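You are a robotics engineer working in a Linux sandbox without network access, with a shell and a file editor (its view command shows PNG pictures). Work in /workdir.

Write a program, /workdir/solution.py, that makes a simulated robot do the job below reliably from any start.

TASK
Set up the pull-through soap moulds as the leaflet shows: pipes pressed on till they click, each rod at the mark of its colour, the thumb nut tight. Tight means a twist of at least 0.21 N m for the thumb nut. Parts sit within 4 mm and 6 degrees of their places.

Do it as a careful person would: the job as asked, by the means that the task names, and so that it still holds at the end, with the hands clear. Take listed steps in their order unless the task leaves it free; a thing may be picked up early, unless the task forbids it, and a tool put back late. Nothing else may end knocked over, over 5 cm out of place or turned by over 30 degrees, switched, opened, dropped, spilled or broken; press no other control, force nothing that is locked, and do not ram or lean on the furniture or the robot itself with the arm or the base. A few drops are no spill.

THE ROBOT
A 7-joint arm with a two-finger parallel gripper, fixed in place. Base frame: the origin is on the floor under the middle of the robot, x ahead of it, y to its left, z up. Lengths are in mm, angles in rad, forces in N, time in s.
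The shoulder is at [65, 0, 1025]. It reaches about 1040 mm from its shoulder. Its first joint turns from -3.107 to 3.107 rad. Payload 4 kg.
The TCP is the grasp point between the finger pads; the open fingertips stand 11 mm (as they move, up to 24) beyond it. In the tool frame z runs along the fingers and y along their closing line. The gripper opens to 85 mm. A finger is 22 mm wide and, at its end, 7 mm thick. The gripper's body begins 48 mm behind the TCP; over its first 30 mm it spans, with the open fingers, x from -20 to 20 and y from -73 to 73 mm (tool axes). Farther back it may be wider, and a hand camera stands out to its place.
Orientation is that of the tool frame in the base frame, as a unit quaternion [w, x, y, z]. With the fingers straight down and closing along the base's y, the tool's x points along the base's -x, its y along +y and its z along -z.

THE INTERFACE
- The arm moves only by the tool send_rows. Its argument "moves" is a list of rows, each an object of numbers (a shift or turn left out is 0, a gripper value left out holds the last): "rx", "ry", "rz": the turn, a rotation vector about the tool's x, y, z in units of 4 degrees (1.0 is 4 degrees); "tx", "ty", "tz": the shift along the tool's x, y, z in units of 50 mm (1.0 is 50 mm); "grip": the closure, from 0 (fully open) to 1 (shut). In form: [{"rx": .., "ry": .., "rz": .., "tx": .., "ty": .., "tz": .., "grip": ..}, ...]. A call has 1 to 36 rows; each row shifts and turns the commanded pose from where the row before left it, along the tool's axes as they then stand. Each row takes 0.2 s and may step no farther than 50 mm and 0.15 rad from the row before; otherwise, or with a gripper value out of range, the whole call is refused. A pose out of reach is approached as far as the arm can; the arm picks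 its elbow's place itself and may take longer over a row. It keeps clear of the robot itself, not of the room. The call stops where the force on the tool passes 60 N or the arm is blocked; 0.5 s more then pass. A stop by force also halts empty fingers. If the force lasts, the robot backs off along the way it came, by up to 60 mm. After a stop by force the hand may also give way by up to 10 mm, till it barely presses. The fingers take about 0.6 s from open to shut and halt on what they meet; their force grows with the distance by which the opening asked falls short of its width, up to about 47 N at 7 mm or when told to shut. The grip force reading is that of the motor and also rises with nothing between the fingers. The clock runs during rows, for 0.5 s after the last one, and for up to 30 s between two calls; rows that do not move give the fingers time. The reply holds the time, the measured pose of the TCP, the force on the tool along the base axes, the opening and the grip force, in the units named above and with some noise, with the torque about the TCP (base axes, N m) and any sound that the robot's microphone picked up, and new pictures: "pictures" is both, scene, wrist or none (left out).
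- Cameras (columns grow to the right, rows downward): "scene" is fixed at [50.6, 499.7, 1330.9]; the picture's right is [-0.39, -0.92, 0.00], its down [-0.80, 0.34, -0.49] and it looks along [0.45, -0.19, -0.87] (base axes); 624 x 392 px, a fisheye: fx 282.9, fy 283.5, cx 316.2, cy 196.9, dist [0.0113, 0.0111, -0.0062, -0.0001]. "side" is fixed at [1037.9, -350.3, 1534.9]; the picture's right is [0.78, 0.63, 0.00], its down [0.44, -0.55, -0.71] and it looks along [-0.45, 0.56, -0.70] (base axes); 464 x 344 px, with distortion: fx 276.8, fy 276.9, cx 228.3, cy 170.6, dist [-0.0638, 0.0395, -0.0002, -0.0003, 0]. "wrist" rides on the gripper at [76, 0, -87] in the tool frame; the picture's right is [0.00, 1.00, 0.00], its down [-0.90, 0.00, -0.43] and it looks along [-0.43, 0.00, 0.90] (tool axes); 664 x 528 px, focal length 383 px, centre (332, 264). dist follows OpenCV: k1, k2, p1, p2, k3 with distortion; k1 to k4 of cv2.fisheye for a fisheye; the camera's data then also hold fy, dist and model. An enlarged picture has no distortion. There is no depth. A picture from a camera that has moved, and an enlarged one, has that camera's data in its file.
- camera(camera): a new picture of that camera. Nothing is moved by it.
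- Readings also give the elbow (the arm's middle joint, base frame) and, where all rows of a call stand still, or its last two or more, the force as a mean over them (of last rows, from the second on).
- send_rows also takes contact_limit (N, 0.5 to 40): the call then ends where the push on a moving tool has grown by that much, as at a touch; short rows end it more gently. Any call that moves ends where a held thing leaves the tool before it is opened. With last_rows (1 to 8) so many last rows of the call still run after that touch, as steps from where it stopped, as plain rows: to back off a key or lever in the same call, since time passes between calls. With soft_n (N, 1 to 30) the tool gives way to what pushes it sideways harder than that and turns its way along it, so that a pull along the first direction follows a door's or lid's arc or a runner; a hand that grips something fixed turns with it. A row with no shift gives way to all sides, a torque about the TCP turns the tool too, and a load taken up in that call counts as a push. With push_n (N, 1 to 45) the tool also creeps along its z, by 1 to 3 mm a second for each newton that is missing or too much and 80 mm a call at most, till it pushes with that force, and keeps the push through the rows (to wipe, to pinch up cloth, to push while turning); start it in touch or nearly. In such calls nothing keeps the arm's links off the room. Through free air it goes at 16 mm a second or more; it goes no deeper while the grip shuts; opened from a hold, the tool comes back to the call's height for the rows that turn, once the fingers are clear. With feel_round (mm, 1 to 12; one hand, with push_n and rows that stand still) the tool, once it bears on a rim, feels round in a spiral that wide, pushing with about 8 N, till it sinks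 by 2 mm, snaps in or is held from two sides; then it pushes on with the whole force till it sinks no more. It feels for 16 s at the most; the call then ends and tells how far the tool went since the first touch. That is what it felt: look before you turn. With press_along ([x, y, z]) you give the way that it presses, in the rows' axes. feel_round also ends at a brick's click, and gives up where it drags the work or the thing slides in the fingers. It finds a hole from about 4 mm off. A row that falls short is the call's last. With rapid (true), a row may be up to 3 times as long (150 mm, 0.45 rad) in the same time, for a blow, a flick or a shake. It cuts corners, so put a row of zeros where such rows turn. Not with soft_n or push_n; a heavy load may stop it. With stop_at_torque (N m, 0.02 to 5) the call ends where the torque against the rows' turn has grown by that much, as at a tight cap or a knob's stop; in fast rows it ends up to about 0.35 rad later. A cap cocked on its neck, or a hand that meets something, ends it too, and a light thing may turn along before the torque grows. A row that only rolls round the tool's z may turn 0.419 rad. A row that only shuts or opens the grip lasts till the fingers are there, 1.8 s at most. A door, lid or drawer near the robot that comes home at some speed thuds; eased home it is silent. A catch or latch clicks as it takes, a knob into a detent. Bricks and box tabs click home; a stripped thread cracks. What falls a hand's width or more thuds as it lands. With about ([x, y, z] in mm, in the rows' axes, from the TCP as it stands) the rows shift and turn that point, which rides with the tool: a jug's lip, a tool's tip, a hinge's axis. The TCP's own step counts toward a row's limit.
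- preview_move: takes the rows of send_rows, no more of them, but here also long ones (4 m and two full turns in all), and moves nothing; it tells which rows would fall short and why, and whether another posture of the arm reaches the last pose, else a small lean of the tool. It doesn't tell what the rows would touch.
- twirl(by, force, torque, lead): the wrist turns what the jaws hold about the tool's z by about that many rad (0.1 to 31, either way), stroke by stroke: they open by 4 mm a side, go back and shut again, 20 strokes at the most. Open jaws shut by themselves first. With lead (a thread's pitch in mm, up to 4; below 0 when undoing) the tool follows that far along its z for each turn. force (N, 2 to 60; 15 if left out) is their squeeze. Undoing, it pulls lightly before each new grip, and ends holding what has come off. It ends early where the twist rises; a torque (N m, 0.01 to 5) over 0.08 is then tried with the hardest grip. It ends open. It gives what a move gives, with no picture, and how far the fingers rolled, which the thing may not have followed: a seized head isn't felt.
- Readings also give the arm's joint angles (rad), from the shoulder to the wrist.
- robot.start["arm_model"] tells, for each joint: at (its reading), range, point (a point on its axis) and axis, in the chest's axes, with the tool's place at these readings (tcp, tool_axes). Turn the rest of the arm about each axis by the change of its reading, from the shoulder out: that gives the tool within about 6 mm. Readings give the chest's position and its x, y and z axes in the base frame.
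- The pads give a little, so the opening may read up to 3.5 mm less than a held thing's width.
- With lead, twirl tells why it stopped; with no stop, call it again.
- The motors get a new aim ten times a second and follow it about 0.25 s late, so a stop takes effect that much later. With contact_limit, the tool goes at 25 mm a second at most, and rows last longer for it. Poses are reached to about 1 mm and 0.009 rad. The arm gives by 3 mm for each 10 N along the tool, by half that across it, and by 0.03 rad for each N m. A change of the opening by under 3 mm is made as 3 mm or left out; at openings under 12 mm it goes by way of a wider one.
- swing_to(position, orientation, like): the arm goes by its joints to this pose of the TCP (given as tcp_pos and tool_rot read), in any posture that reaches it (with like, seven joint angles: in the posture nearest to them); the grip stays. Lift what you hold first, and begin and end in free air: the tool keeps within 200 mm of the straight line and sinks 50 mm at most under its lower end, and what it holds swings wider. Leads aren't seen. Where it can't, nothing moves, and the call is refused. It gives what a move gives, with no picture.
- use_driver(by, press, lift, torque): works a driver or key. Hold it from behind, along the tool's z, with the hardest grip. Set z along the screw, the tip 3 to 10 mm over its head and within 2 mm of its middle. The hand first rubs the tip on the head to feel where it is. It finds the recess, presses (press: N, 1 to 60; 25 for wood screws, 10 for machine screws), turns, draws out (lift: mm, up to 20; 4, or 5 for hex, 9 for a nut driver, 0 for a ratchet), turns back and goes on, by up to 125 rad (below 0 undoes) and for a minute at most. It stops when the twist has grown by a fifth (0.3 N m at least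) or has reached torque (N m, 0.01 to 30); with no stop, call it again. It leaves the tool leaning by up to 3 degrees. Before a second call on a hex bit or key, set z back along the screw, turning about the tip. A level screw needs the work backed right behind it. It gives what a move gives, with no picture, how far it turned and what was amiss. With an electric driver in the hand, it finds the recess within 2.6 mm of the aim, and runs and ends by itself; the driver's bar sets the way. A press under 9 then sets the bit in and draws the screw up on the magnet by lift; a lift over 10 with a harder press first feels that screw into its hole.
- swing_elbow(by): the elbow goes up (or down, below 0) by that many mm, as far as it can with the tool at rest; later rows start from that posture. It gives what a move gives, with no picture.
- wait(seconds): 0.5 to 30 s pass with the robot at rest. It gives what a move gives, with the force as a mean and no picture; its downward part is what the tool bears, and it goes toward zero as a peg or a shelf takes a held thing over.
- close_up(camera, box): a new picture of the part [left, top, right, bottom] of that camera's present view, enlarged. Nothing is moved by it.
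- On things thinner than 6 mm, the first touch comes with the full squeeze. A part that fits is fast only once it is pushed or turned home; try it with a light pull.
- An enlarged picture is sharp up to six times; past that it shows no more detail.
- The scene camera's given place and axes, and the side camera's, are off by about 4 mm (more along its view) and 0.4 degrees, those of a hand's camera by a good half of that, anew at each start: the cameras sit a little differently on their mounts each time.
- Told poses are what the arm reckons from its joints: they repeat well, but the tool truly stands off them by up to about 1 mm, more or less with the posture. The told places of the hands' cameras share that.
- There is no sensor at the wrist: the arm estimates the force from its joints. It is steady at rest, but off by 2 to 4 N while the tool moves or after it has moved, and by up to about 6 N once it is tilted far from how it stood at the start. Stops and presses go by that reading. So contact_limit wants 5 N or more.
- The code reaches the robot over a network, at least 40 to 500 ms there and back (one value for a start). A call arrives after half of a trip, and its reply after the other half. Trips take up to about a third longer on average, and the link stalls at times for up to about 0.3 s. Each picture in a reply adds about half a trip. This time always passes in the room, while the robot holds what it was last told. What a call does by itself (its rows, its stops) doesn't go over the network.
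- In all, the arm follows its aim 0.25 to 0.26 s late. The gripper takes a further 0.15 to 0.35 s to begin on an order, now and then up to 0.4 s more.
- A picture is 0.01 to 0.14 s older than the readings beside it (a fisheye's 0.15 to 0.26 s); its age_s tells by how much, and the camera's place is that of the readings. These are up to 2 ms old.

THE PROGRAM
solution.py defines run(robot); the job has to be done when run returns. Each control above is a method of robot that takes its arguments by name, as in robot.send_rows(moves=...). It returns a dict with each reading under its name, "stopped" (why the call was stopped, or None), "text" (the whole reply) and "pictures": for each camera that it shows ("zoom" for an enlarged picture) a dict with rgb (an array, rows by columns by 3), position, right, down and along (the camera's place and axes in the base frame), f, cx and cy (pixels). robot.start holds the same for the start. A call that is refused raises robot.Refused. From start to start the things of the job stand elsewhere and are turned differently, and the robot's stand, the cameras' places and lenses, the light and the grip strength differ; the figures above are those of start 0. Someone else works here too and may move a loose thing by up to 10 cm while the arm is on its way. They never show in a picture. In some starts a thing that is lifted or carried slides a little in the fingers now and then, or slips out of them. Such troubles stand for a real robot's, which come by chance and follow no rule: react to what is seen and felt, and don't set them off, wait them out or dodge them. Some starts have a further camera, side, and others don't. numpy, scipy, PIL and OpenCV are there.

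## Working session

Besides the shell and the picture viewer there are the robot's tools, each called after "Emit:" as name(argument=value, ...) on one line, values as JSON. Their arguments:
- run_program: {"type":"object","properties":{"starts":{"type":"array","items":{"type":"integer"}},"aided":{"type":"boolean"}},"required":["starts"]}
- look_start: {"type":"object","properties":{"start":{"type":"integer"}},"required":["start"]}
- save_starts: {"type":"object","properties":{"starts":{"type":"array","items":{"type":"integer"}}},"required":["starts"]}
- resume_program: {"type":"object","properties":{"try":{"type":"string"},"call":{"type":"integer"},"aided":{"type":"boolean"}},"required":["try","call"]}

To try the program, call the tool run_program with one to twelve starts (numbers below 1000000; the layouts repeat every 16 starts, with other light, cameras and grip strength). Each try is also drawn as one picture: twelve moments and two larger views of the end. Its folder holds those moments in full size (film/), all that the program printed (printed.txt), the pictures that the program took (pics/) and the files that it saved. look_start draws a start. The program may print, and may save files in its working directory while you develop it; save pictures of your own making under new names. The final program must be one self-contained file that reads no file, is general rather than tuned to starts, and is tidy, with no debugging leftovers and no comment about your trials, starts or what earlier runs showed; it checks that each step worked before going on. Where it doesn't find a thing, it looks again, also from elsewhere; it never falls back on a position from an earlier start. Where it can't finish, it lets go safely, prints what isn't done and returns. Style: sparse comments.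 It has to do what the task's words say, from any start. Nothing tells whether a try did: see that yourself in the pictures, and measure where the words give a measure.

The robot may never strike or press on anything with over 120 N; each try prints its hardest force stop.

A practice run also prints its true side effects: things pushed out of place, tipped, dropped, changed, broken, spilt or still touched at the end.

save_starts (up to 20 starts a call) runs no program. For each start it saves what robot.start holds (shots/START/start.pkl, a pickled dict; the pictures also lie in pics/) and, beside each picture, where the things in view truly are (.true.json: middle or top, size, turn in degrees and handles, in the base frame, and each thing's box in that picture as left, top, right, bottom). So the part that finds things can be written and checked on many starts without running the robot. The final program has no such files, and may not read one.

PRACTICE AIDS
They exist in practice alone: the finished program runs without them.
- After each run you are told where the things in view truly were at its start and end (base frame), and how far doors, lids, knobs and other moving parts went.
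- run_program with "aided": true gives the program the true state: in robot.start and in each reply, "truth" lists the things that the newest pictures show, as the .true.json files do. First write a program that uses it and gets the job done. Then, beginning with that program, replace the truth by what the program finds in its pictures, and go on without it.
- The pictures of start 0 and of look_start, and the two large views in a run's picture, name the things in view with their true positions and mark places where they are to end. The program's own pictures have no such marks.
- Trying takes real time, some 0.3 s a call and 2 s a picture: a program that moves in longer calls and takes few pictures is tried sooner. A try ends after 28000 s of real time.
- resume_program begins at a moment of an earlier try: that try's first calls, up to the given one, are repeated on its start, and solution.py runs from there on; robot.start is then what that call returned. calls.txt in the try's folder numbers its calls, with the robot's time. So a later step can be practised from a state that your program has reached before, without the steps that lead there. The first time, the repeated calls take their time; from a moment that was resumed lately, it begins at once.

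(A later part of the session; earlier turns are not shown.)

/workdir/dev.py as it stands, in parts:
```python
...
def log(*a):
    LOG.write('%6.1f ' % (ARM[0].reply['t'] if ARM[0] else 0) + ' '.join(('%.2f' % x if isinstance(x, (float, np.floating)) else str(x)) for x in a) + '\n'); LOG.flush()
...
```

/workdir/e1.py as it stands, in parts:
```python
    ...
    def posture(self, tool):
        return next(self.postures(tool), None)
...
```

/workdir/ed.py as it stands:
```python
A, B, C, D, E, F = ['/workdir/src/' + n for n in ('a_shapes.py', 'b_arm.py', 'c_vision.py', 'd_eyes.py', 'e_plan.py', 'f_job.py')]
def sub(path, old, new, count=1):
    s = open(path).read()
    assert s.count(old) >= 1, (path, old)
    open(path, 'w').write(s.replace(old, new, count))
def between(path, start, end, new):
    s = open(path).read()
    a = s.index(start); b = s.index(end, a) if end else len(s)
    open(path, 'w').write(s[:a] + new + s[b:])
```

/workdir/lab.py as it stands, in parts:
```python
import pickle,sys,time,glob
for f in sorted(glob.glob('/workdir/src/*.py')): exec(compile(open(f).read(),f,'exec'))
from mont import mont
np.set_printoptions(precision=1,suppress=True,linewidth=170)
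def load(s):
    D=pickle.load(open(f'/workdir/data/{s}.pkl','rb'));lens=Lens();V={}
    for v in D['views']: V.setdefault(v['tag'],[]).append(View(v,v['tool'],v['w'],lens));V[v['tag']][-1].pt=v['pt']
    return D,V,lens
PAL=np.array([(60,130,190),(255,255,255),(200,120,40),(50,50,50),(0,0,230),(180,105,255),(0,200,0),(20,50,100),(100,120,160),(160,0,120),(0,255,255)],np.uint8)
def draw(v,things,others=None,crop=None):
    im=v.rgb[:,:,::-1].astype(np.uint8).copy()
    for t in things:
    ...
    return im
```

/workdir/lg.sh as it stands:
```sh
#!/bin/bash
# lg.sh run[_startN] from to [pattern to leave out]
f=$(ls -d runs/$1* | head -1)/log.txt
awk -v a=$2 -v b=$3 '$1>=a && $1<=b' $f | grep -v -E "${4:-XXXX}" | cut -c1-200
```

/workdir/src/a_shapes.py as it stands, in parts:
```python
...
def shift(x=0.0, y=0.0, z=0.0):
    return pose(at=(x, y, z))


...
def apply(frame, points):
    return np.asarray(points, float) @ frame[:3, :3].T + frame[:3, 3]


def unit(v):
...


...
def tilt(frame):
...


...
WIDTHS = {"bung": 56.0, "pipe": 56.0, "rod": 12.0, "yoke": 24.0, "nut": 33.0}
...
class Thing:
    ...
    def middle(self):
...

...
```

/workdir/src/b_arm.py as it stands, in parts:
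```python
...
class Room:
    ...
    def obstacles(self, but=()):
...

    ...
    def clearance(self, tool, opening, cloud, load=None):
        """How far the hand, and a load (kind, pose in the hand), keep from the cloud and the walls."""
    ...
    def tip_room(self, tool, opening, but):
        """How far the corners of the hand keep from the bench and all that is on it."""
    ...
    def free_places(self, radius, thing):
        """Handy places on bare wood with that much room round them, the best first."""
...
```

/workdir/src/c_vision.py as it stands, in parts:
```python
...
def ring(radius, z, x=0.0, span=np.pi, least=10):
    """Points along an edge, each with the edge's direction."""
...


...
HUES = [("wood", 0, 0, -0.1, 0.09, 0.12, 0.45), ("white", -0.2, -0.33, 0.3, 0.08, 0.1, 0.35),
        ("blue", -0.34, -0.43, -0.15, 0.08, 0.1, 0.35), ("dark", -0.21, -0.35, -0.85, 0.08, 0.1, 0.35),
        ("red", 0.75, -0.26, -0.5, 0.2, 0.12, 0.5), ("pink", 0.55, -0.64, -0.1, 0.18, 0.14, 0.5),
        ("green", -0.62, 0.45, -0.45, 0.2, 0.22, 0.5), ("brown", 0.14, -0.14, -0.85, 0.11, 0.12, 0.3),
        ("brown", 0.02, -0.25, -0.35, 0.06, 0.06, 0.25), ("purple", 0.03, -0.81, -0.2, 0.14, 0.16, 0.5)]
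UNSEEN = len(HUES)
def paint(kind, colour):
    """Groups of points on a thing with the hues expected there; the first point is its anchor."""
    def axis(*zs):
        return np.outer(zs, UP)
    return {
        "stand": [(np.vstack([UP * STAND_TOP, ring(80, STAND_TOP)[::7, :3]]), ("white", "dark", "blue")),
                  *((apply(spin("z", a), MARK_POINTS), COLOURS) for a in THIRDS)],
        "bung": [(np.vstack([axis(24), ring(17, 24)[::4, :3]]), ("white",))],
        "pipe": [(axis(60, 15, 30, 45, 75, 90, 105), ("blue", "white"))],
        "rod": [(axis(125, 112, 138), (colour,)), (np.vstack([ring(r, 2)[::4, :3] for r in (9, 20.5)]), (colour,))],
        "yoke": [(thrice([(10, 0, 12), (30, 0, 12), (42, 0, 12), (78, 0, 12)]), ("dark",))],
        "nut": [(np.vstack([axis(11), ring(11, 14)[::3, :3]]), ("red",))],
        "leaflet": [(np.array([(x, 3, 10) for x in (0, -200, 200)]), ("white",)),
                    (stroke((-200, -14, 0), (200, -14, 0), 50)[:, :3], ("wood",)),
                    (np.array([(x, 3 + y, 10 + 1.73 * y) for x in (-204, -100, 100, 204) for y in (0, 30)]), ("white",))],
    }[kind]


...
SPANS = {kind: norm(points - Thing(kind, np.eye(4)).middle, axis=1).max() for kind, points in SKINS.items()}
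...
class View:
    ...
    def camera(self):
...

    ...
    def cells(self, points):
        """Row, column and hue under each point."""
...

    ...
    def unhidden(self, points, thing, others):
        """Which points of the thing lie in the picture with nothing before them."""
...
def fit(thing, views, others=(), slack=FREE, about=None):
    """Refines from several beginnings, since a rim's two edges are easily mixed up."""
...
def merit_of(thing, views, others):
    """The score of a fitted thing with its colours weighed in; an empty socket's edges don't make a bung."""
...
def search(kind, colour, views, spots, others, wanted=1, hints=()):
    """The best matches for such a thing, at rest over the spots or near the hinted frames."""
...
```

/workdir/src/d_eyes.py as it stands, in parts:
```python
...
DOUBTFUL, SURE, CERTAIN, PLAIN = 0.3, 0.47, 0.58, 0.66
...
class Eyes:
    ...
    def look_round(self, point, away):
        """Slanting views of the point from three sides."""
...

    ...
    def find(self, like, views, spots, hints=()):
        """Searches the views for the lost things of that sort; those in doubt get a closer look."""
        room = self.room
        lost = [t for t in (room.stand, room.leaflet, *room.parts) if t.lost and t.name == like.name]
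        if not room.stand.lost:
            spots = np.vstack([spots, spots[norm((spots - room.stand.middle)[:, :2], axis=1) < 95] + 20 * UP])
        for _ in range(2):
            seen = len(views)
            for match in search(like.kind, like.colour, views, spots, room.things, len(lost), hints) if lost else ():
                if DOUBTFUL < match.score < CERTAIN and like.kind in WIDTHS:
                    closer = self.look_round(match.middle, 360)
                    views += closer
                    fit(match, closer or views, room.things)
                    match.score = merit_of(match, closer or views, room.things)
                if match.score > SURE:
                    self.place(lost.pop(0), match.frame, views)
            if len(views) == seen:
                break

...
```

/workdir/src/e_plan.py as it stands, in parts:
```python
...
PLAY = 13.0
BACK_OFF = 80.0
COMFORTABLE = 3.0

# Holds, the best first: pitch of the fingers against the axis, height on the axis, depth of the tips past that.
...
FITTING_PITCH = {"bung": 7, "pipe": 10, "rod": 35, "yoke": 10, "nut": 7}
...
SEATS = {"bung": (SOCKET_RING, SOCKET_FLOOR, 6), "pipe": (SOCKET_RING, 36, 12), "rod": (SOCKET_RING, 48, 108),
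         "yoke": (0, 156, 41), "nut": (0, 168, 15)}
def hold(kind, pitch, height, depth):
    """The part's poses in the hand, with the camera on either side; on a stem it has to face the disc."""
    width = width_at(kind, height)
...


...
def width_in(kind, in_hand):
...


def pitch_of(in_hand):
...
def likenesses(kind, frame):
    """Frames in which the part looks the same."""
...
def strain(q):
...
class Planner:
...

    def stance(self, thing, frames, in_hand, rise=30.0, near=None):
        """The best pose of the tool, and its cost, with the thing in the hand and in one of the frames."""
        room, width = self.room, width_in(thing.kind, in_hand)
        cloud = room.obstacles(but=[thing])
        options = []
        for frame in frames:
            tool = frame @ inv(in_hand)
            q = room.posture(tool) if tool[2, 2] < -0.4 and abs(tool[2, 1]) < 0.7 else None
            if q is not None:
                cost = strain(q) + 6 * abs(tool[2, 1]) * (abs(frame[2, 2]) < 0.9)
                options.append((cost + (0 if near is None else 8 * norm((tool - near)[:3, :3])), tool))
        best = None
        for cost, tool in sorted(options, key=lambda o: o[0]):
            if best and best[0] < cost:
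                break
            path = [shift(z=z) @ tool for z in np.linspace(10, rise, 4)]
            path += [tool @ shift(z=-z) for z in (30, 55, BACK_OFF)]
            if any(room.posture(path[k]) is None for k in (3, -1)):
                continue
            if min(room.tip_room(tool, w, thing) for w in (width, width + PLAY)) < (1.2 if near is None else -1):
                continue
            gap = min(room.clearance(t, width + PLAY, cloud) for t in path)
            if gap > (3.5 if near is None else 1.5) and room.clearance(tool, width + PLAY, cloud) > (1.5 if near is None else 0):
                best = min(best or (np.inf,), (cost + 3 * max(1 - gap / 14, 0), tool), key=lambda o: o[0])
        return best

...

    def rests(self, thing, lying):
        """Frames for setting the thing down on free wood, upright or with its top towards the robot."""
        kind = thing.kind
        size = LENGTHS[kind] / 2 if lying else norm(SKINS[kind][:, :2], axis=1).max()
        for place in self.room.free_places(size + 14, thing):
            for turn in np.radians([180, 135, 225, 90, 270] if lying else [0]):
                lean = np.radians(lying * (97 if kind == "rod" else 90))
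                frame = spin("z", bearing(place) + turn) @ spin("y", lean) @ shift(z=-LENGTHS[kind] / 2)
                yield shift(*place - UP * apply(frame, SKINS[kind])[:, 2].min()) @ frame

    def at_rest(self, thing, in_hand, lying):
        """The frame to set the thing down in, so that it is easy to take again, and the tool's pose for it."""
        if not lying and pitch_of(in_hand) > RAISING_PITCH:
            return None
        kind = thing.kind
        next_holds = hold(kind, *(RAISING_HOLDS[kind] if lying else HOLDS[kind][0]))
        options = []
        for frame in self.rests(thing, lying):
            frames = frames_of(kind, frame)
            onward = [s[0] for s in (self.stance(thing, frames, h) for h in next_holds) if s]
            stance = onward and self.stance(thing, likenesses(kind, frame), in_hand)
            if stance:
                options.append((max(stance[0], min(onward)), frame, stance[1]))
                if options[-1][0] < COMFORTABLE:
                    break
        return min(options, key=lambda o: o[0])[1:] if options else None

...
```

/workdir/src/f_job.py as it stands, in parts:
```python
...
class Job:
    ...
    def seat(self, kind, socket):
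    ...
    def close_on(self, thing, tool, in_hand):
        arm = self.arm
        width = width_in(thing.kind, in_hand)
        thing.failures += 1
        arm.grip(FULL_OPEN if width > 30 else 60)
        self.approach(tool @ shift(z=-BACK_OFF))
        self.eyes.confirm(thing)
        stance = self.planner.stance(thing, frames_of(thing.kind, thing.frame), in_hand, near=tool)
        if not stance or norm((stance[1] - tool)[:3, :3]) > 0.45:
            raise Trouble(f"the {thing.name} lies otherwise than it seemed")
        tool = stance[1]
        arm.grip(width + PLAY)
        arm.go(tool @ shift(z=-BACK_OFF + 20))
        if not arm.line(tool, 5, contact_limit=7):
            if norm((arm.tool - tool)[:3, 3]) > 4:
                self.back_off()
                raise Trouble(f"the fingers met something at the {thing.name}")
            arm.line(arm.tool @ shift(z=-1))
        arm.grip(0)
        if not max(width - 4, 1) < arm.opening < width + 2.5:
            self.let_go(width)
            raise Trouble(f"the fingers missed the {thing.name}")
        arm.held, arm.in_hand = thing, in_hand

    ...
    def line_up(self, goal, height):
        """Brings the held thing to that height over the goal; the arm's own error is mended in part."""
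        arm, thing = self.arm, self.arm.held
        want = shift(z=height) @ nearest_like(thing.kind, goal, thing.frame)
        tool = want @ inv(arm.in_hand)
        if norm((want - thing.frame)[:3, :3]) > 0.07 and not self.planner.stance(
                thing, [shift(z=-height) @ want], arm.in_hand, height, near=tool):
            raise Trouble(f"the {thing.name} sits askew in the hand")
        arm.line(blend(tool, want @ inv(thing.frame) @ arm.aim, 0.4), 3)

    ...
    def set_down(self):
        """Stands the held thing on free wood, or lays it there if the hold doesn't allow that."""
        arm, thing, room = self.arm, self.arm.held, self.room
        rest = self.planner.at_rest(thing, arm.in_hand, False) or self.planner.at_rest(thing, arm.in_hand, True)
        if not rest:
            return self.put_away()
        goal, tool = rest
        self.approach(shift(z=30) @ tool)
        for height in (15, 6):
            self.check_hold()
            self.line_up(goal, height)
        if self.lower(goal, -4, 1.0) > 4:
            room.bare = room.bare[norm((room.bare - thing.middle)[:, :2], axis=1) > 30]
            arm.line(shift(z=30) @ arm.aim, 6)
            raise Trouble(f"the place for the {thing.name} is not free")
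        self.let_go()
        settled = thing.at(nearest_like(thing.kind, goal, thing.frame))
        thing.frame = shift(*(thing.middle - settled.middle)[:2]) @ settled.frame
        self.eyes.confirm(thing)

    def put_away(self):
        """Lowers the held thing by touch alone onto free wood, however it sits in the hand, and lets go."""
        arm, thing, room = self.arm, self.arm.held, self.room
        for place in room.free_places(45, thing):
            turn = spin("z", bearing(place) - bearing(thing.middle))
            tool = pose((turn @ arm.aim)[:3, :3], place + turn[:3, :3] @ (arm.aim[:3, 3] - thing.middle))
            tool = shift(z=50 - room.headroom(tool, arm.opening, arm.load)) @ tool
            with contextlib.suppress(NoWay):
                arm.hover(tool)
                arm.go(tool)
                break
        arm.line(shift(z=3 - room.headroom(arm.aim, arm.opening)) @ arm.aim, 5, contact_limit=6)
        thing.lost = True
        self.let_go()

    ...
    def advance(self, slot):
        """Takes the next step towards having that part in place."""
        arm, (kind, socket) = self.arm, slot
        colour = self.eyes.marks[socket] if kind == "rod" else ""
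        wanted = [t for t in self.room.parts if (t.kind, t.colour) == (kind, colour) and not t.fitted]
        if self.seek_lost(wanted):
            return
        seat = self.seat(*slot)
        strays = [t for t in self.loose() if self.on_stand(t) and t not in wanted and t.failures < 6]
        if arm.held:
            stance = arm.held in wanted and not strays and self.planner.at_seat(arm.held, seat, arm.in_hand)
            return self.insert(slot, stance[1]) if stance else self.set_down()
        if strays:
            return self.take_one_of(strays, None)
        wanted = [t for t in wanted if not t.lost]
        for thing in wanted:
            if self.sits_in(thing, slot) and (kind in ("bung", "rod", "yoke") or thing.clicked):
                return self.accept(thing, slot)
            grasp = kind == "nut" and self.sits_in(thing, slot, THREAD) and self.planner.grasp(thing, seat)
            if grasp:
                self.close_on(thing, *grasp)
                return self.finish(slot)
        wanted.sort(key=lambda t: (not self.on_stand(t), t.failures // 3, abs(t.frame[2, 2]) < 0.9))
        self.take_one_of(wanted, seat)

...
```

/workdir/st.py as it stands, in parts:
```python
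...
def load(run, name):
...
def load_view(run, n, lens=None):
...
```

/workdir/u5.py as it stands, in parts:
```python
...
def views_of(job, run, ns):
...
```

```bash
cd /workdir && grep -E "PICK|check_seat" runs/024_start43/log.txt | sed -E 's/err\[[^]]*\]//' | cut -c1-130
```

```text
 110.5 PICK <green rod [478.6 313.4 770.8] t85.3 s0.00  T85> pitch 52.00 w 5.00 lean 37.97 ytilt 0.34
 159.7 PICK <bung [190.9 610.8 765.5] t1.8 s0.00  T0> pitch 0.00 w 56.00 lean 1.78 ytilt 0.02
 203.4 check_seat [<bung [465.7 375.4 774.1] t0.0 s0.75  T1> [bung 0]] -> None v34
 203.4 PICK <bung [176.4 331.5 756.6] t0.4 s0.00  T0> pitch 0.00 w 56.00 lean 0.37 ytilt -0.00
 234.9 check_seat [<bung [377.  418.7 774.1] t0.0 s0.71  T1> [bung 1]] -> None v42
 234.9 PICK <bung [320.1 215.1 756.2] t0.9 s0.00  T0> pitch 0.00 w 56.00 lean 0.86 ytilt -0.00
 288.1 check_seat [<bung [384.6 320.2 774.1] t0.0 s0.71  T0> [bung 2]] -> None v50
 288.1 PICK <pipe [110.  571.5 810.1] t0.3 s0.00  T0> pitch 0.00 w 56.00 lean 0.32 ytilt -0.00
 332.9 check_seat [<pipe [466.3 375.7 837.1] t0.0 s0.85  T0> [pipe 0]] -> None v58
 332.9 PICK <pipe [ 99.4 459.5 777.3] t89.6 s0.00  T90> pitch 45.00 w 56.00 lean 44.59 ytilt -0.00
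 371.9 PICK <pipe [240.1 408.6 801.1] t0.0 s0.86  T180> pitch 0.00 w 56.00 lean 0.01 ytilt -0.00
 414.9 check_seat [<pipe [377.1 419.4 837.1] t0.0 s0.82  T180> [pipe 1]] -> None v73
 414.9 PICK <pipe [131.1 686.  774.9] t91.6 s0.00  T95> pitch 45.00 w 56.00 lean 43.38 ytilt 0.00
 461.7 PICK <pipe [-16.7 655.9 801.1] t0.0 s0.78  T179> pitch 0.00 w 56.00 lean 0.00 ytilt 0.00
 512.7 check_seat [<pipe [383.7 319.3 837.1] t0.0 s0.86  T180> [pipe 2]] -> None v88
 512.7 PICK <brown rod [797.5  18.1 755.7] t96.9 s0.00  T97> pitch 97.00 w 5.00 lean 9.93 ytilt -0.17
 546.8 PICK <brown rod [748.7 -86.8 756.4] t97.0 s0.69  T97> pitch 52.00 w 5.00 lean 45.00 ytilt 0.00
 598.5 PICK <brown rod [735.5 -26.3 815.6] t0.0 s0.75  T0> pitch 0.00 w 12.00 lean 0.00 ytilt -0.00
 637.3 check_seat [<brown rod [466.7 375.8 863.6] t0.0 s0.76  T0> [rod 0]] -> None v110
 637.3 PICK <pink rod [752.2 359.  816.5] t0.3 s0.00  T0> pitch 20.00 w 12.00 lean 20.28 ytilt -0.00
 673.4 check_seat [<pink rod [377.  419.  863.6] t0.0 s0.82  T0> [rod 1]] -> None v118
 673.4 PICK <green rod [593.3 357.7 815.6] t0.0 s0.72  T0> pitch 0.00 w 12.00 lean 0.00 ytilt 0.00
 709.5 check_seat [<green rod [384.  319.7 863.6] t0.0 s0.77  T0> [rod 2]] -> None v126
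 709.5 PICK <yoke [516.   81.3 765.3] t0.6 s0.00  T0> pitch 0.00 w 24.00 lean 0.60 ytilt -0.00
 745.2 PICK <yoke [415.  201.  758.7] t10.9 s0.73  T11> pitch 0.00 w 24.00 lean 10.94 ytilt 0.06
 787.0 PICK <yoke [407.7 199.5 758.8] t10.8 s0.68  T11> pitch 0.00 w 24.00 lean 10.79 ytilt 0.06
 829.2 PICK <yoke [408.4 200.8 758.6] t10.9 s0.67  T11> pitch 0.00 w 24.00 lean 10.94 ytilt 0.06
 929.3 PICK <yoke [407.8 199.9 758.9] t10.9 s0.67  T11> pitch 0.00 w 24.00 lean 10.91 ytilt 0.06
 969.8 PICK <yoke [407.6 199.9 758.7] t10.9 s0.68  T11> pitch 0.00 w 24.00 lean 10.94 ytilt 0.06
1013.2 PICK <yoke [408.1 200.1 758.7] t10.9 s0.64  T11> pitch 0.00 w 24.00 lean 10.90 ytilt 0.06
1113.9 PICK <yoke [407.5 199.4 758.7] t10.8 s0.68  T11> pitch 0.00 w 24.00 lean 10.81 ytilt 0.06
1154.0 PICK <yoke [408.3 199.9 758.5] t10.8 s0.68  T11> pitch 0.00 w 24.00 lean 10.82 ytilt 0.06
1196.3 PICK <yoke [408.6 200.6 758.6] t11.0 s0.67  T11> pitch 0.00 w 24.00 lean 11.01 ytilt 0.06
1235.4 check_seat [<yoke [409.2 371.4 903.1] t0.0 s0.74  T0> [yoke 0]] -> None v206
1235.4 PICK <nut [641.5 -49.2 750.2] t1.4 s0.00  T0> pitch 0.00 w 33.00 lean 1.38 ytilt 0.00
1467.9 check_seat [<nut [409.3 371.7 919.1] t0.0 s0.69  T0> [nut 0]] -> None v214
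```

```bash
cd /workdir && ./lg.sh 024_start43 705 835 | cut -c1-170; python3 sv.py 024_start46 3 0.65r 71 72 74 75 76 77 107 108 109
```

```text
 706.6    reply stopped in row 26: touch {} tcp [383.8 319.5 928.1] F [1.9 1.4 0.1] w 12.00 
 706.6 lower [[384.  319.7 789.1] -4 4.00] -> -0.86 v125
 709.5 recognise [] -> <green rod [383.3 320.4 864.1] t0.0 s0.79 err[0.3 0.4 2.1] T0> v126
 709.5 check_seat [<green rod [384.  319.7 863.6] t0.0 s0.77 err[ 1.  -0.3  1.6] T0> [rod 2]] -> None v126
 709.5 == ('yoke', 0) call 417 real 902 cpu 99
 709.5 PICK <yoke [516.   81.3 765.3] t0.6 s0.00 err[-15.  -12.7   1.3] T0> pitch 0.00 w 24.00 lean 0.60 ytilt -0.00
 715.1 recognise [] -> <yoke [516.   81.5 765.3] t0.0 s0.83 err[-15.  -12.5   1.3] T0> v128
 715.1 place [<yoke [516.   81.5 765.3] t0.0 s0.00 err[-15.  -12.5   1.3] T0>] -> None v128
 723.2 in_fingers v129 <yoke [516.1  82.3 796.4] t0.3 s0.73 err[-13.9 -12.7   1.4] T0> d [ 0.3 -0.3 -0.8] rot [-0.1  0.3  0. ] w 24.00
 723.2 == ('yoke', 0) call 428 real 912 cpu 100
 728.7    reply stopped in row 7: touch {} tcp [426.7 219.1 792.6] F [ 0.8  0.4 -2.5] w 24.00 
 731.8 put_away [] -> None v129
 731.8 set_down [] -> None v129
 731.8 == ('yoke', 0) call 434 real 921 cpu 100
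 745.2 search yoke  [v130 v131 v132] [<yoke [415.  201.  758.7] t10.9 s0.89 err[-10.  -16.   -4.3] T11>]
 745.2 place [<yoke [415.  201.  758.7] t10.9 s0.73 err[-10.  -16.   -4.3] T11>] -> None v132
 745.2 seek [<yoke [415.  201.  758.7] t10.9 s0.73 err[-10.  -16.   -4.3] T11>] -> None v132
 745.2 == ('yoke', 0) call 441 real 934 cpu 104
 745.2 PICK <yoke [415.  201.  758.7] t10.9 s0.73 err[-10.  -16.   -4.3] T11> pitch 0.00 w 24.00 lean 10.94 ytilt 0.06
 755.9 recognise [] -> <yoke [414.9 200.5 758.7] t10.9 s0.80 err[-10.1 -16.5  -4.3] T11> v134
 755.9 place [<yoke [414.9 200.5 758.7] t10.9 s0.73 err[-10.1 -16.5  -4.3] T11>] -> None v134
 764.0 in_fingers v135 <yoke [414.7 201.6 791.3] t11.0 s0.68 err[ -9.3 -16.4  -1.7] T11> d [ 1.5 -0.3 -2.4] rot [-0.1 -0.1 -0. ] w 24.00
 764.0 == ('yoke', 0) call 452 real 949 cpu 105
 769.8    reply stopped in row 12: touch {} tcp [415.5 215.  782.5] F [-0.3  1.4  2.4] w 24.00 
 772.9 put_away [] -> None v135
 772.9 set_down [] -> None v135
 772.9 == ('yoke', 0) call 458 real 958 cpu 105
 787.0 search yoke  [v136 v137 v138] [<yoke [407.7 199.5 758.8] t10.8 s0.89 err[ -9.3 -16.5  -4.2] T11>]
 787.0 place [<yoke [407.7 199.5 758.8] t10.8 s0.68 err[ -9.3 -16.5  -4.2] T11>] -> None v138
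 787.0 seek [<yoke [407.7 199.5 758.8] t10.8 s0.68 err[ -9.3 -16.5  -4.2] T11>] -> None v138
 787.0 == ('yoke', 0) call 465 real 972 cpu 110
 787.0 PICK <yoke [407.7 199.5 758.8] t10.8 s0.68 err[ -9.3 -16.5  -4.2] T11> pitch 0.00 w 24.00 lean 10.79 ytilt 0.06
 797.9 recognise [] -> <yoke [407.8 198.7 758.8] t10.8 s0.80 err[ -9.2 -17.3  -4.2] T11> v140
 797.9 place [<yoke [407.8 198.7 758.8] t10.8 s0.68 err[ -9.2 -17.3  -4.2] T11>] -> None v140
 806.0 in_fingers v141 <yoke [407.5 199.8 791.1] t11.1 s0.67 err[ -9.5 -16.2  -1.9] T11> d [ 0.9 -0.5 -2.2] rot [-0.1  0.2  0. ] w 24.00
 806.0 == ('yoke', 0) call 476 real 986 cpu 111
 811.9    reply stopped in row 12: touch {} tcp [415.8 216.3 782.9] F [ 0.3 -0.2 -1.4] w 24.00 
 815.1 put_away [] -> None v141
 815.1 set_down [] -> None v141
 815.1 == ('yoke', 0) call 482 real 996 cpu 111
 829.2 search yoke  [v142 v143 v144] [<yoke [408.4 200.8 758.6] t10.9 s0.88 err[ -9.6 -16.2  -4.4] T11>]
 829.2 place [<yoke [408.4 200.8 758.6] t10.9 s0.67 err[ -9.6 -16.2  -4.4] T11>] -> None v144
 829.2 seek [<yoke [408.4 200.8 758.6] t10.9 s0.67 err[ -9.6 -16.2  -4.4] T11>] -> None v144
 829.2 == ('yoke', 0) call 489 real 1009 cpu 115
 829.2 PICK <yoke [408.4 200.8 758.6] t10.9 s0.67 err[ -9.6 -16.2  -4.4] T11> pitch 0.00 w 24.00 lean 10.94 ytilt 0.06
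```

View /workdir/v/a.png

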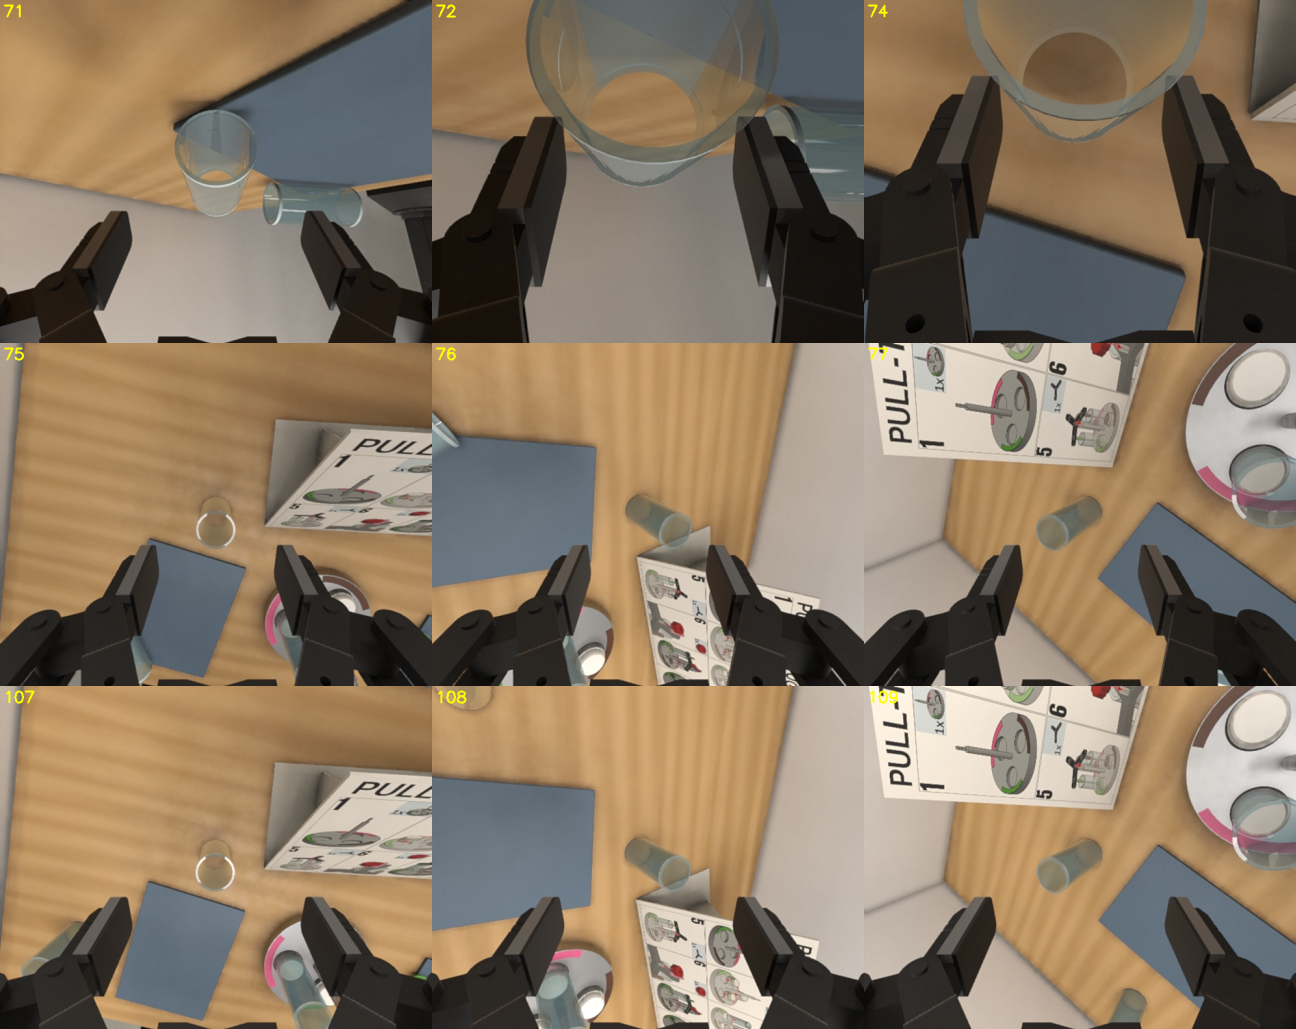

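View /workdir/runs/024_start46/film.png

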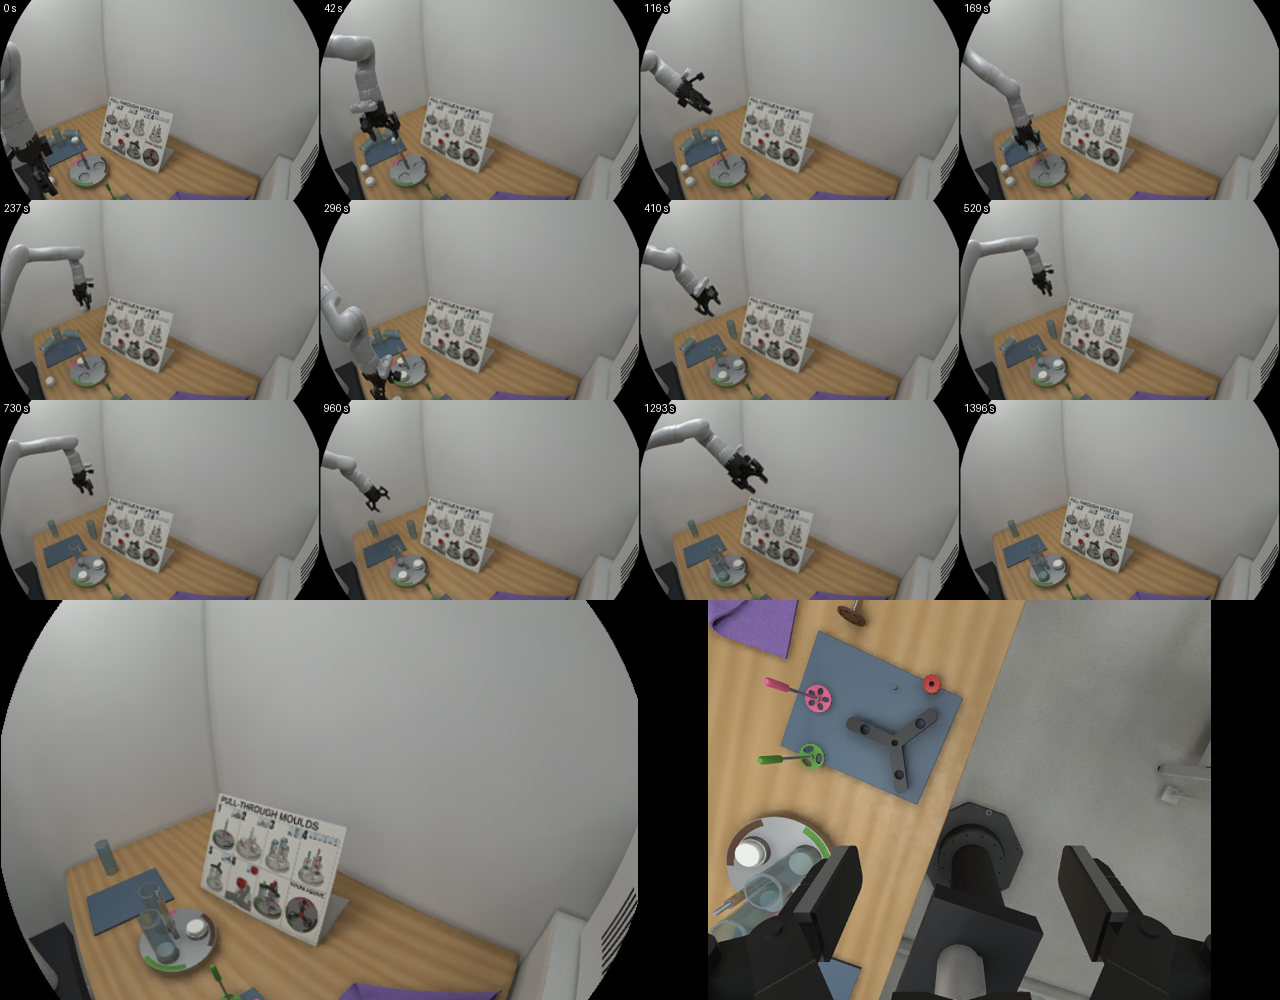

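```bash
cd /workdir && cat > u8.py <<'E'
from st import *
job = load('024_start43', 428); arm, room = job.arm, job.room
y = arm.held; seat = job.seat('yoke', 0); cloud = room.obstacles(but=[y])
for ih in (arm.in_hand, *hold('yoke', 0, 6, 4)):
  print('pitch', pitch_of(ih))
  for f in likenesses('yoke', seat):
    tool = f @ inv(ih)
    path = [shift(z=z) @ tool for z in np.linspace(10, 66, 4)] + [tool @ shift(z=-z) for z in (30, 55, BACK_OFF)]
    print('  ', room.posture(tool) is not None, [room.posture(path[k]) is not None for k in (3, -1)], [round(room.tip_room(tool, w, y), 1) for w in (24, 37)], round(min(room.clearance(t, 37, cloud) for t in path), 1), round(room.clearance(tool, 37, cloud), 1))
print([(t.name, t.middle) for t in room.things if t.fitted and t.kind in ('pipe','rod')])
E
python3 u8.py
cat > u11.py <<'E'
from st import *
import collections, re
def labels(run, n, frames):
    v, d = load_view(run, n); out = []
    things = [Thing(*t) for t in d['things']]
    for f in frames:
        t = Thing('pipe', f)
        if abs(unit(t.middle - v.camera[:3, 3]) @ f[:3, 2]) > 0.88: continue
        pts = apply(f, paint('pipe', '')[0][0]); pts = pts[v.unhidden(pts, t, [o for o in things if norm(o.middle - t.middle) > 10])]
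        r, c, l = v.cells(pts); log = np.log(cv2.GaussianBlur(v.rgb, (0, 0), 0.7) + 4)
        hue = np.dstack([log[..., 0] - log[..., 1], log[..., 1] - log[..., 2], log.mean(2)]) - np.r_[np.median(v.lens.woods, 0)[:2], v.lens.woods[-1][2]]
        out += [(l[k], hue[r[k], c[k]]) for k in range(len(l)) if l[k] != UNSEEN]
    return out
def show(name, L):
    if not L: return
    h = np.array([x[1] for x in L]); print(name, dict(collections.Counter(int(x[0]) for x in L).most_common()), np.percentile(h, [10, 50, 90], axis=0).T.round(2).tolist())
print({k: h[0] for k, h in enumerate(HUES)})
show('46 stand', [x for n in range(75, 97) for x in labels('024_start46', n, [shift(630.5, 161.5, 740.5)])])
show('46 b', [x for n in range(107, 130) for x in labels('024_start46', n, [shift(392, 385, 740.5)])])
for d in sorted(glob.glob('runs/02[234]_start*')):
    run = d[5:]
    j = load(run, min(int(f.split('_')[-1][:-4]) for f in glob.glob(d + '/state_*.pkl')))
    fr = [t.frame for t in j.room.parts if t.kind == 'pipe' and t.middle[2] < 772.5]
    show(run, [x for n in range(7) for x in labels(run, n, fr)])
E
python3 u11.py
```

```text
pitch 0.2747696127890151
   True [True, True] [1.0, 3.7] 12.6 4.1
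   True [True, True] [1.0, 3.7] 12.7 4.3
   True [True, True] [1.0, 3.7] 12.5 3.8
pitch 0.0
   True [True, True] [2.0, 4.4] 13.5 4.5
   True [True, True] [2.0, 4.4] 13.5 4.5
   True [True, True] [2.0, 4.4] 13.5 4.5
pitch 0.0
   True [True, True] [2.0, 4.4] 13.5 4.5
   True [True, True] [2.0, 4.4] 13.5 4.5
   True [True, True] [2.0, 4.4] 13.5 4.5
[('brown rod', array([467.24, 375.92, 863.64])), ('pink rod', array([376.93, 419.92, 863.64])), ('green rod', array([383.98, 319.71, 863.64])), ('pipe', array([376.93, 419.92, 837.14])), ('pipe', array([467.24, 375.93, 837.14])), ('pipe', array([383.98, 319.71, 837.14]))]
{0: 'wood', 1: 'white', 2: 'blue', 3: 'dark', 4: 'red', 5: 'pink', 6: 'green', 7: 'brown', 8: 'brown', 9: 'purple'}
46 stand {1: 37, 3: 14, 0: 14, 2: 7} [[-0.27, -0.2, -0.16], [-0.28, -0.22, -0.16], [-0.35, -0.22, -0.12]]
46 b {1: 4, 3: 2, 0: 1, 2: 1} [[-0.27, -0.19, -0.16], [-0.29, -0.19, -0.16], [-0.31, -0.24, -0.12]]
022_start21 {2: 16, 1: 8} [[-0.34, -0.32, -0.26], [-0.37, -0.37, -0.36], [0.01, 0.18, 0.39]]
022_start22 {2: 6, 1: 1} [[-0.36, -0.35, -0.33], [-0.39, -0.38, -0.37], [0.04, 0.05, 0.18]]
023_start25 {2: 10, 1: 4} [[-0.32, -0.3, -0.28], [-0.37, -0.36, -0.35], [0.02, 0.07, 0.32]]
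023_start27 {2: 17, 1: 4} [[-0.32, -0.32, -0.25], [-0.36, -0.36, -0.31], [0.05, 0.08, 0.11]]
023_start28 {1: 13, 2: 8} [[-0.33, -0.29, -0.25], [-0.36, -0.35, -0.32], [0.08, 0.3, 0.5]]
023_start29 {2: 26, 1: 2} [[-0.34, -0.33, -0.32], [-0.37, -0.37, -0.36], [0.03, 0.08, 0.17]]
024_start33 {2: 19, 1: 2} [[-0.34, -0.33, -0.3], [-0.37, -0.36, -0.35], [0.02, 0.06, 0.1]]
024_start37 {2: 19, 1: 5} [[-0.33, -0.32, -0.29], [-0.36, -0.36, -0.36], [0.06, 0.17, 0.32]]
```

```bash
cd /workdir && python3 - <<'E'
from ed import *
sub(C, '''("brown", 0.02, -0.25, -0.35, 0.06, 0.06, 0.25), ("purple", 0.03, -0.81, -0.2, 0.14, 0.16, 0.5)]''',
 '''("brown", 0.02, -0.25, -0.35, 0.06, 0.06, 0.25), ("purple", 0.03, -0.81, -0.2, 0.14, 0.16, 0.5),
        ("clear", -0.2, -0.2, -0.25, 0.07, 0.07, 0.2)]''')
sub(C, '''("white", "dark", "blue")),''', '''("white", "dark", "blue", "clear")),''')
sub(C, '''ring(17, 24)[::4, :3]]), ("white",))],''', '''ring(17, 24)[::4, :3]]), ("white", "clear"))],''')
sub(C, '''("blue", "white"))],''', '''("blue", "white", "clear"))],''')
# hysteresis in the planner
between(E, "    def stance(self", "    def rests(self", '''    def stance(self, thing, frames, in_hand, rise=30.0, near=None, spare=SPARE):
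        """The best pose of the tool, and its cost, with the thing in the hand and in one of the frames.

        spare: room that a plan keeps in hand for what the thing's true place and hold will differ by.
        """
        room, width = self.room, width_in(thing.kind, in_hand)
        cloud = room.obstacles(but=[thing])
        options = []
        for frame in frames:
            tool = frame @ inv(in_hand)
            q = room.posture(tool) if tool[2, 2] < -0.4 and abs(tool[2, 1]) < 0.7 else None
            if q is not None:
                cost = strain(q) + 6 * abs(tool[2, 1]) * (abs(frame[2, 2]) < 0.9)
                options.append((cost + (0 if near is None else 8 * norm((tool - near)[:3, :3])), tool))
        best = None
        for cost, tool in sorted(options, key=lambda o: o[0]):
            if best and best[0] < cost:
                break
            path = [shift(z=z) @ tool for z in np.linspace(10, rise, 4)]
            path += [tool @ shift(z=-z) for z in (30, 55, BACK_OFF)]
            if any(room.posture(shift(z=2 * spare) @ path[k]) is None for k in (3, -1)):
                continue
            if min(room.tip_room(tool, w, thing) for w in (width, width + PLAY)) < spare - 0.8:
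                continue
            gap = min(room.clearance(t, width + PLAY, cloud) for t in path)
            if gap > spare + 1.5 and room.clearance(tool, width + PLAY, cloud) > spare - 0.5:
                best = min(best or (np.inf,), (cost + 3 * max(1 - gap / 14, 0), tool), key=lambda o: o[0])
        return best

    def at_seat(self, thing, seat, in_hand, spare=SPARE):
        if seat is not None and pitch_of(in_hand) < FITTING_PITCH[thing.kind] + 3:
            return self.stance(thing, likenesses(thing.kind, seat), in_hand, SEATS[thing.kind][2] + 25, spare=spare)

''')
sub(E, "COMFORTABLE = 3.0\n", "SPARE = 2.0\nCOMFORTABLE = 3.0\n")
sub(E, "def at_rest(self, thing, in_hand, lying):", "def at_rest(self, thing, in_hand, lying, spare=SPARE):")
sub(E, "self.stance(thing, likenesses(kind, frame), in_hand)", "self.stance(thing, likenesses(kind, frame), in_hand, spare=spare)")
sub(F, "in_hand, near=tool)\n        if not stance", "in_hand, near=tool, spare=0)\n        if not stance")
sub(F, "arm.in_hand, height, near=tool):", "arm.in_hand, height, near=tool, spare=0):")
sub(F, "rest = self.planner.at_rest(thing, arm.in_hand, False) or self.planner.at_rest(thing, arm.in_hand, True)",
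 "rest = (self.planner.at_rest(thing, arm.in_hand, lying=False, spare=0)\n                or self.planner.at_rest(thing, arm.in_hand, lying=True, spare=0))")
sub(F, "self.planner.at_seat(arm.held, seat, arm.in_hand)", "self.planner.at_seat(arm.held, seat, arm.in_hand, 0)")
sub(F, "for place in room.free_places(45, thing):", "for place in room.free_places(SPANS[thing.kind] + 12, thing) + room.free_places(45, thing):")
sub(D, '''                if DOUBTFUL < match.score < CERTAIN and like.kind in WIDTHS:
                    closer = self.look_round(match.middle, 360)
                    views += closer
                    fit(match, closer or views, room.things)
                    match.score = merit_of(match, closer or views, room.things)
''', '''                if DOUBTFUL < match.score < CERTAIN and like.kind in WIDTHS:
                    closer = self.look_round(match.middle, 360)
                    views += closer
                    fit(match, closer, room.things)
                    match.score = merit_of(match, closer, room.things)
''')
E
cat > u8.py <<'E'
from st import *
from u5 import views_of
j = load('024_start46', 222); r = j.room
for ns in ((75,76,77),(78,79,80), range(81,91)):
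    vs = views_of(j, '024_start46', ns)
    print([(t.middle, round(tilt(t.frame)), round(t.score,2)) for t in search('pipe', '', vs, r.spots[norm(r.spots-(630,160,740),axis=1)<250], r.things, 2)])
j = load('024_start46', 406); r = j.room
for ns in ((157,158,159),range(160,167), range(113,123)):
    vs = views_of(j, '024_start46', ns)
    print([(t.middle, round(tilt(t.frame)), round(t.score,2)) for t in search('pipe', '', vs, r.spots, r.things, 2)])
t = Thing('pipe', np.eye(4)); print(fit(t, [], []), merit_of(t, [], []))
E
time python3 u8.py; python3 u11.py | head -3
```

```text
[(array([630.67, 161.87, 800.51]), 0, np.float64(0.7)), (array([481.04, 110.63, 773.51]), 90, np.float64(0.24))]
[(array([630.63, 162.  , 800.13]), 0, np.float64(0.71)), (array([478.78, 111.13, 771.17]), 91, np.float64(0.28))]
[(array([629.52, 161.52, 801.14]), 1, np.float64(0.62)), (array([480.26, 115.61, 771.72]), 91, np.float64(0.21))]
[(array([392.68, 385.09, 800.51]), 0, np.float64(0.72)), (array([934.95, 477.66, 774.38]), 91, np.float64(0.58))]
[(array([479.74, 100.17, 772.42]), 93, np.float64(0.28)), (array([483.84, 188.97, 773.91]), 93, np.float64(0.19))]
[(array([479.77, 108.24, 771.33]), 93, np.float64(0.2)), (array([295.57, 227.47, 769.33]), 89, np.float64(0.22))]
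{0: 'wood', 1: 'white', 2: 'blue', 3: 'dark', 4: 'red', 5: 'pink', 6: 'green', 7: 'brown', 8: 'brown', 9: 'purple', 10: 'clear'}
46 stand {10: 65, 2: 5, 1: 2} [[-0.27, -0.2, -0.16], [-0.28, -0.22, -0.16], [-0.35, -0.22, -0.12]]
46 b {10: 7, 1: 1} [[-0.27, -0.19, -0.16], [-0.29, -0.19, -0.16], [-0.31, -0.24, -0.12]]Traceback (most recent call last):
  File "/workdir/u8.py", line 11, in <module>
    t = Thing('pipe', np.eye(4)); print(fit(t, [], []), merit_of(t, [], []))
                                        ~~~^^^^^^^^^^^
  File "src", line 845, in fit
IndexError: list index out of range

real	0m42.745s
user	0m42.512s
sys	0m0.220s
```

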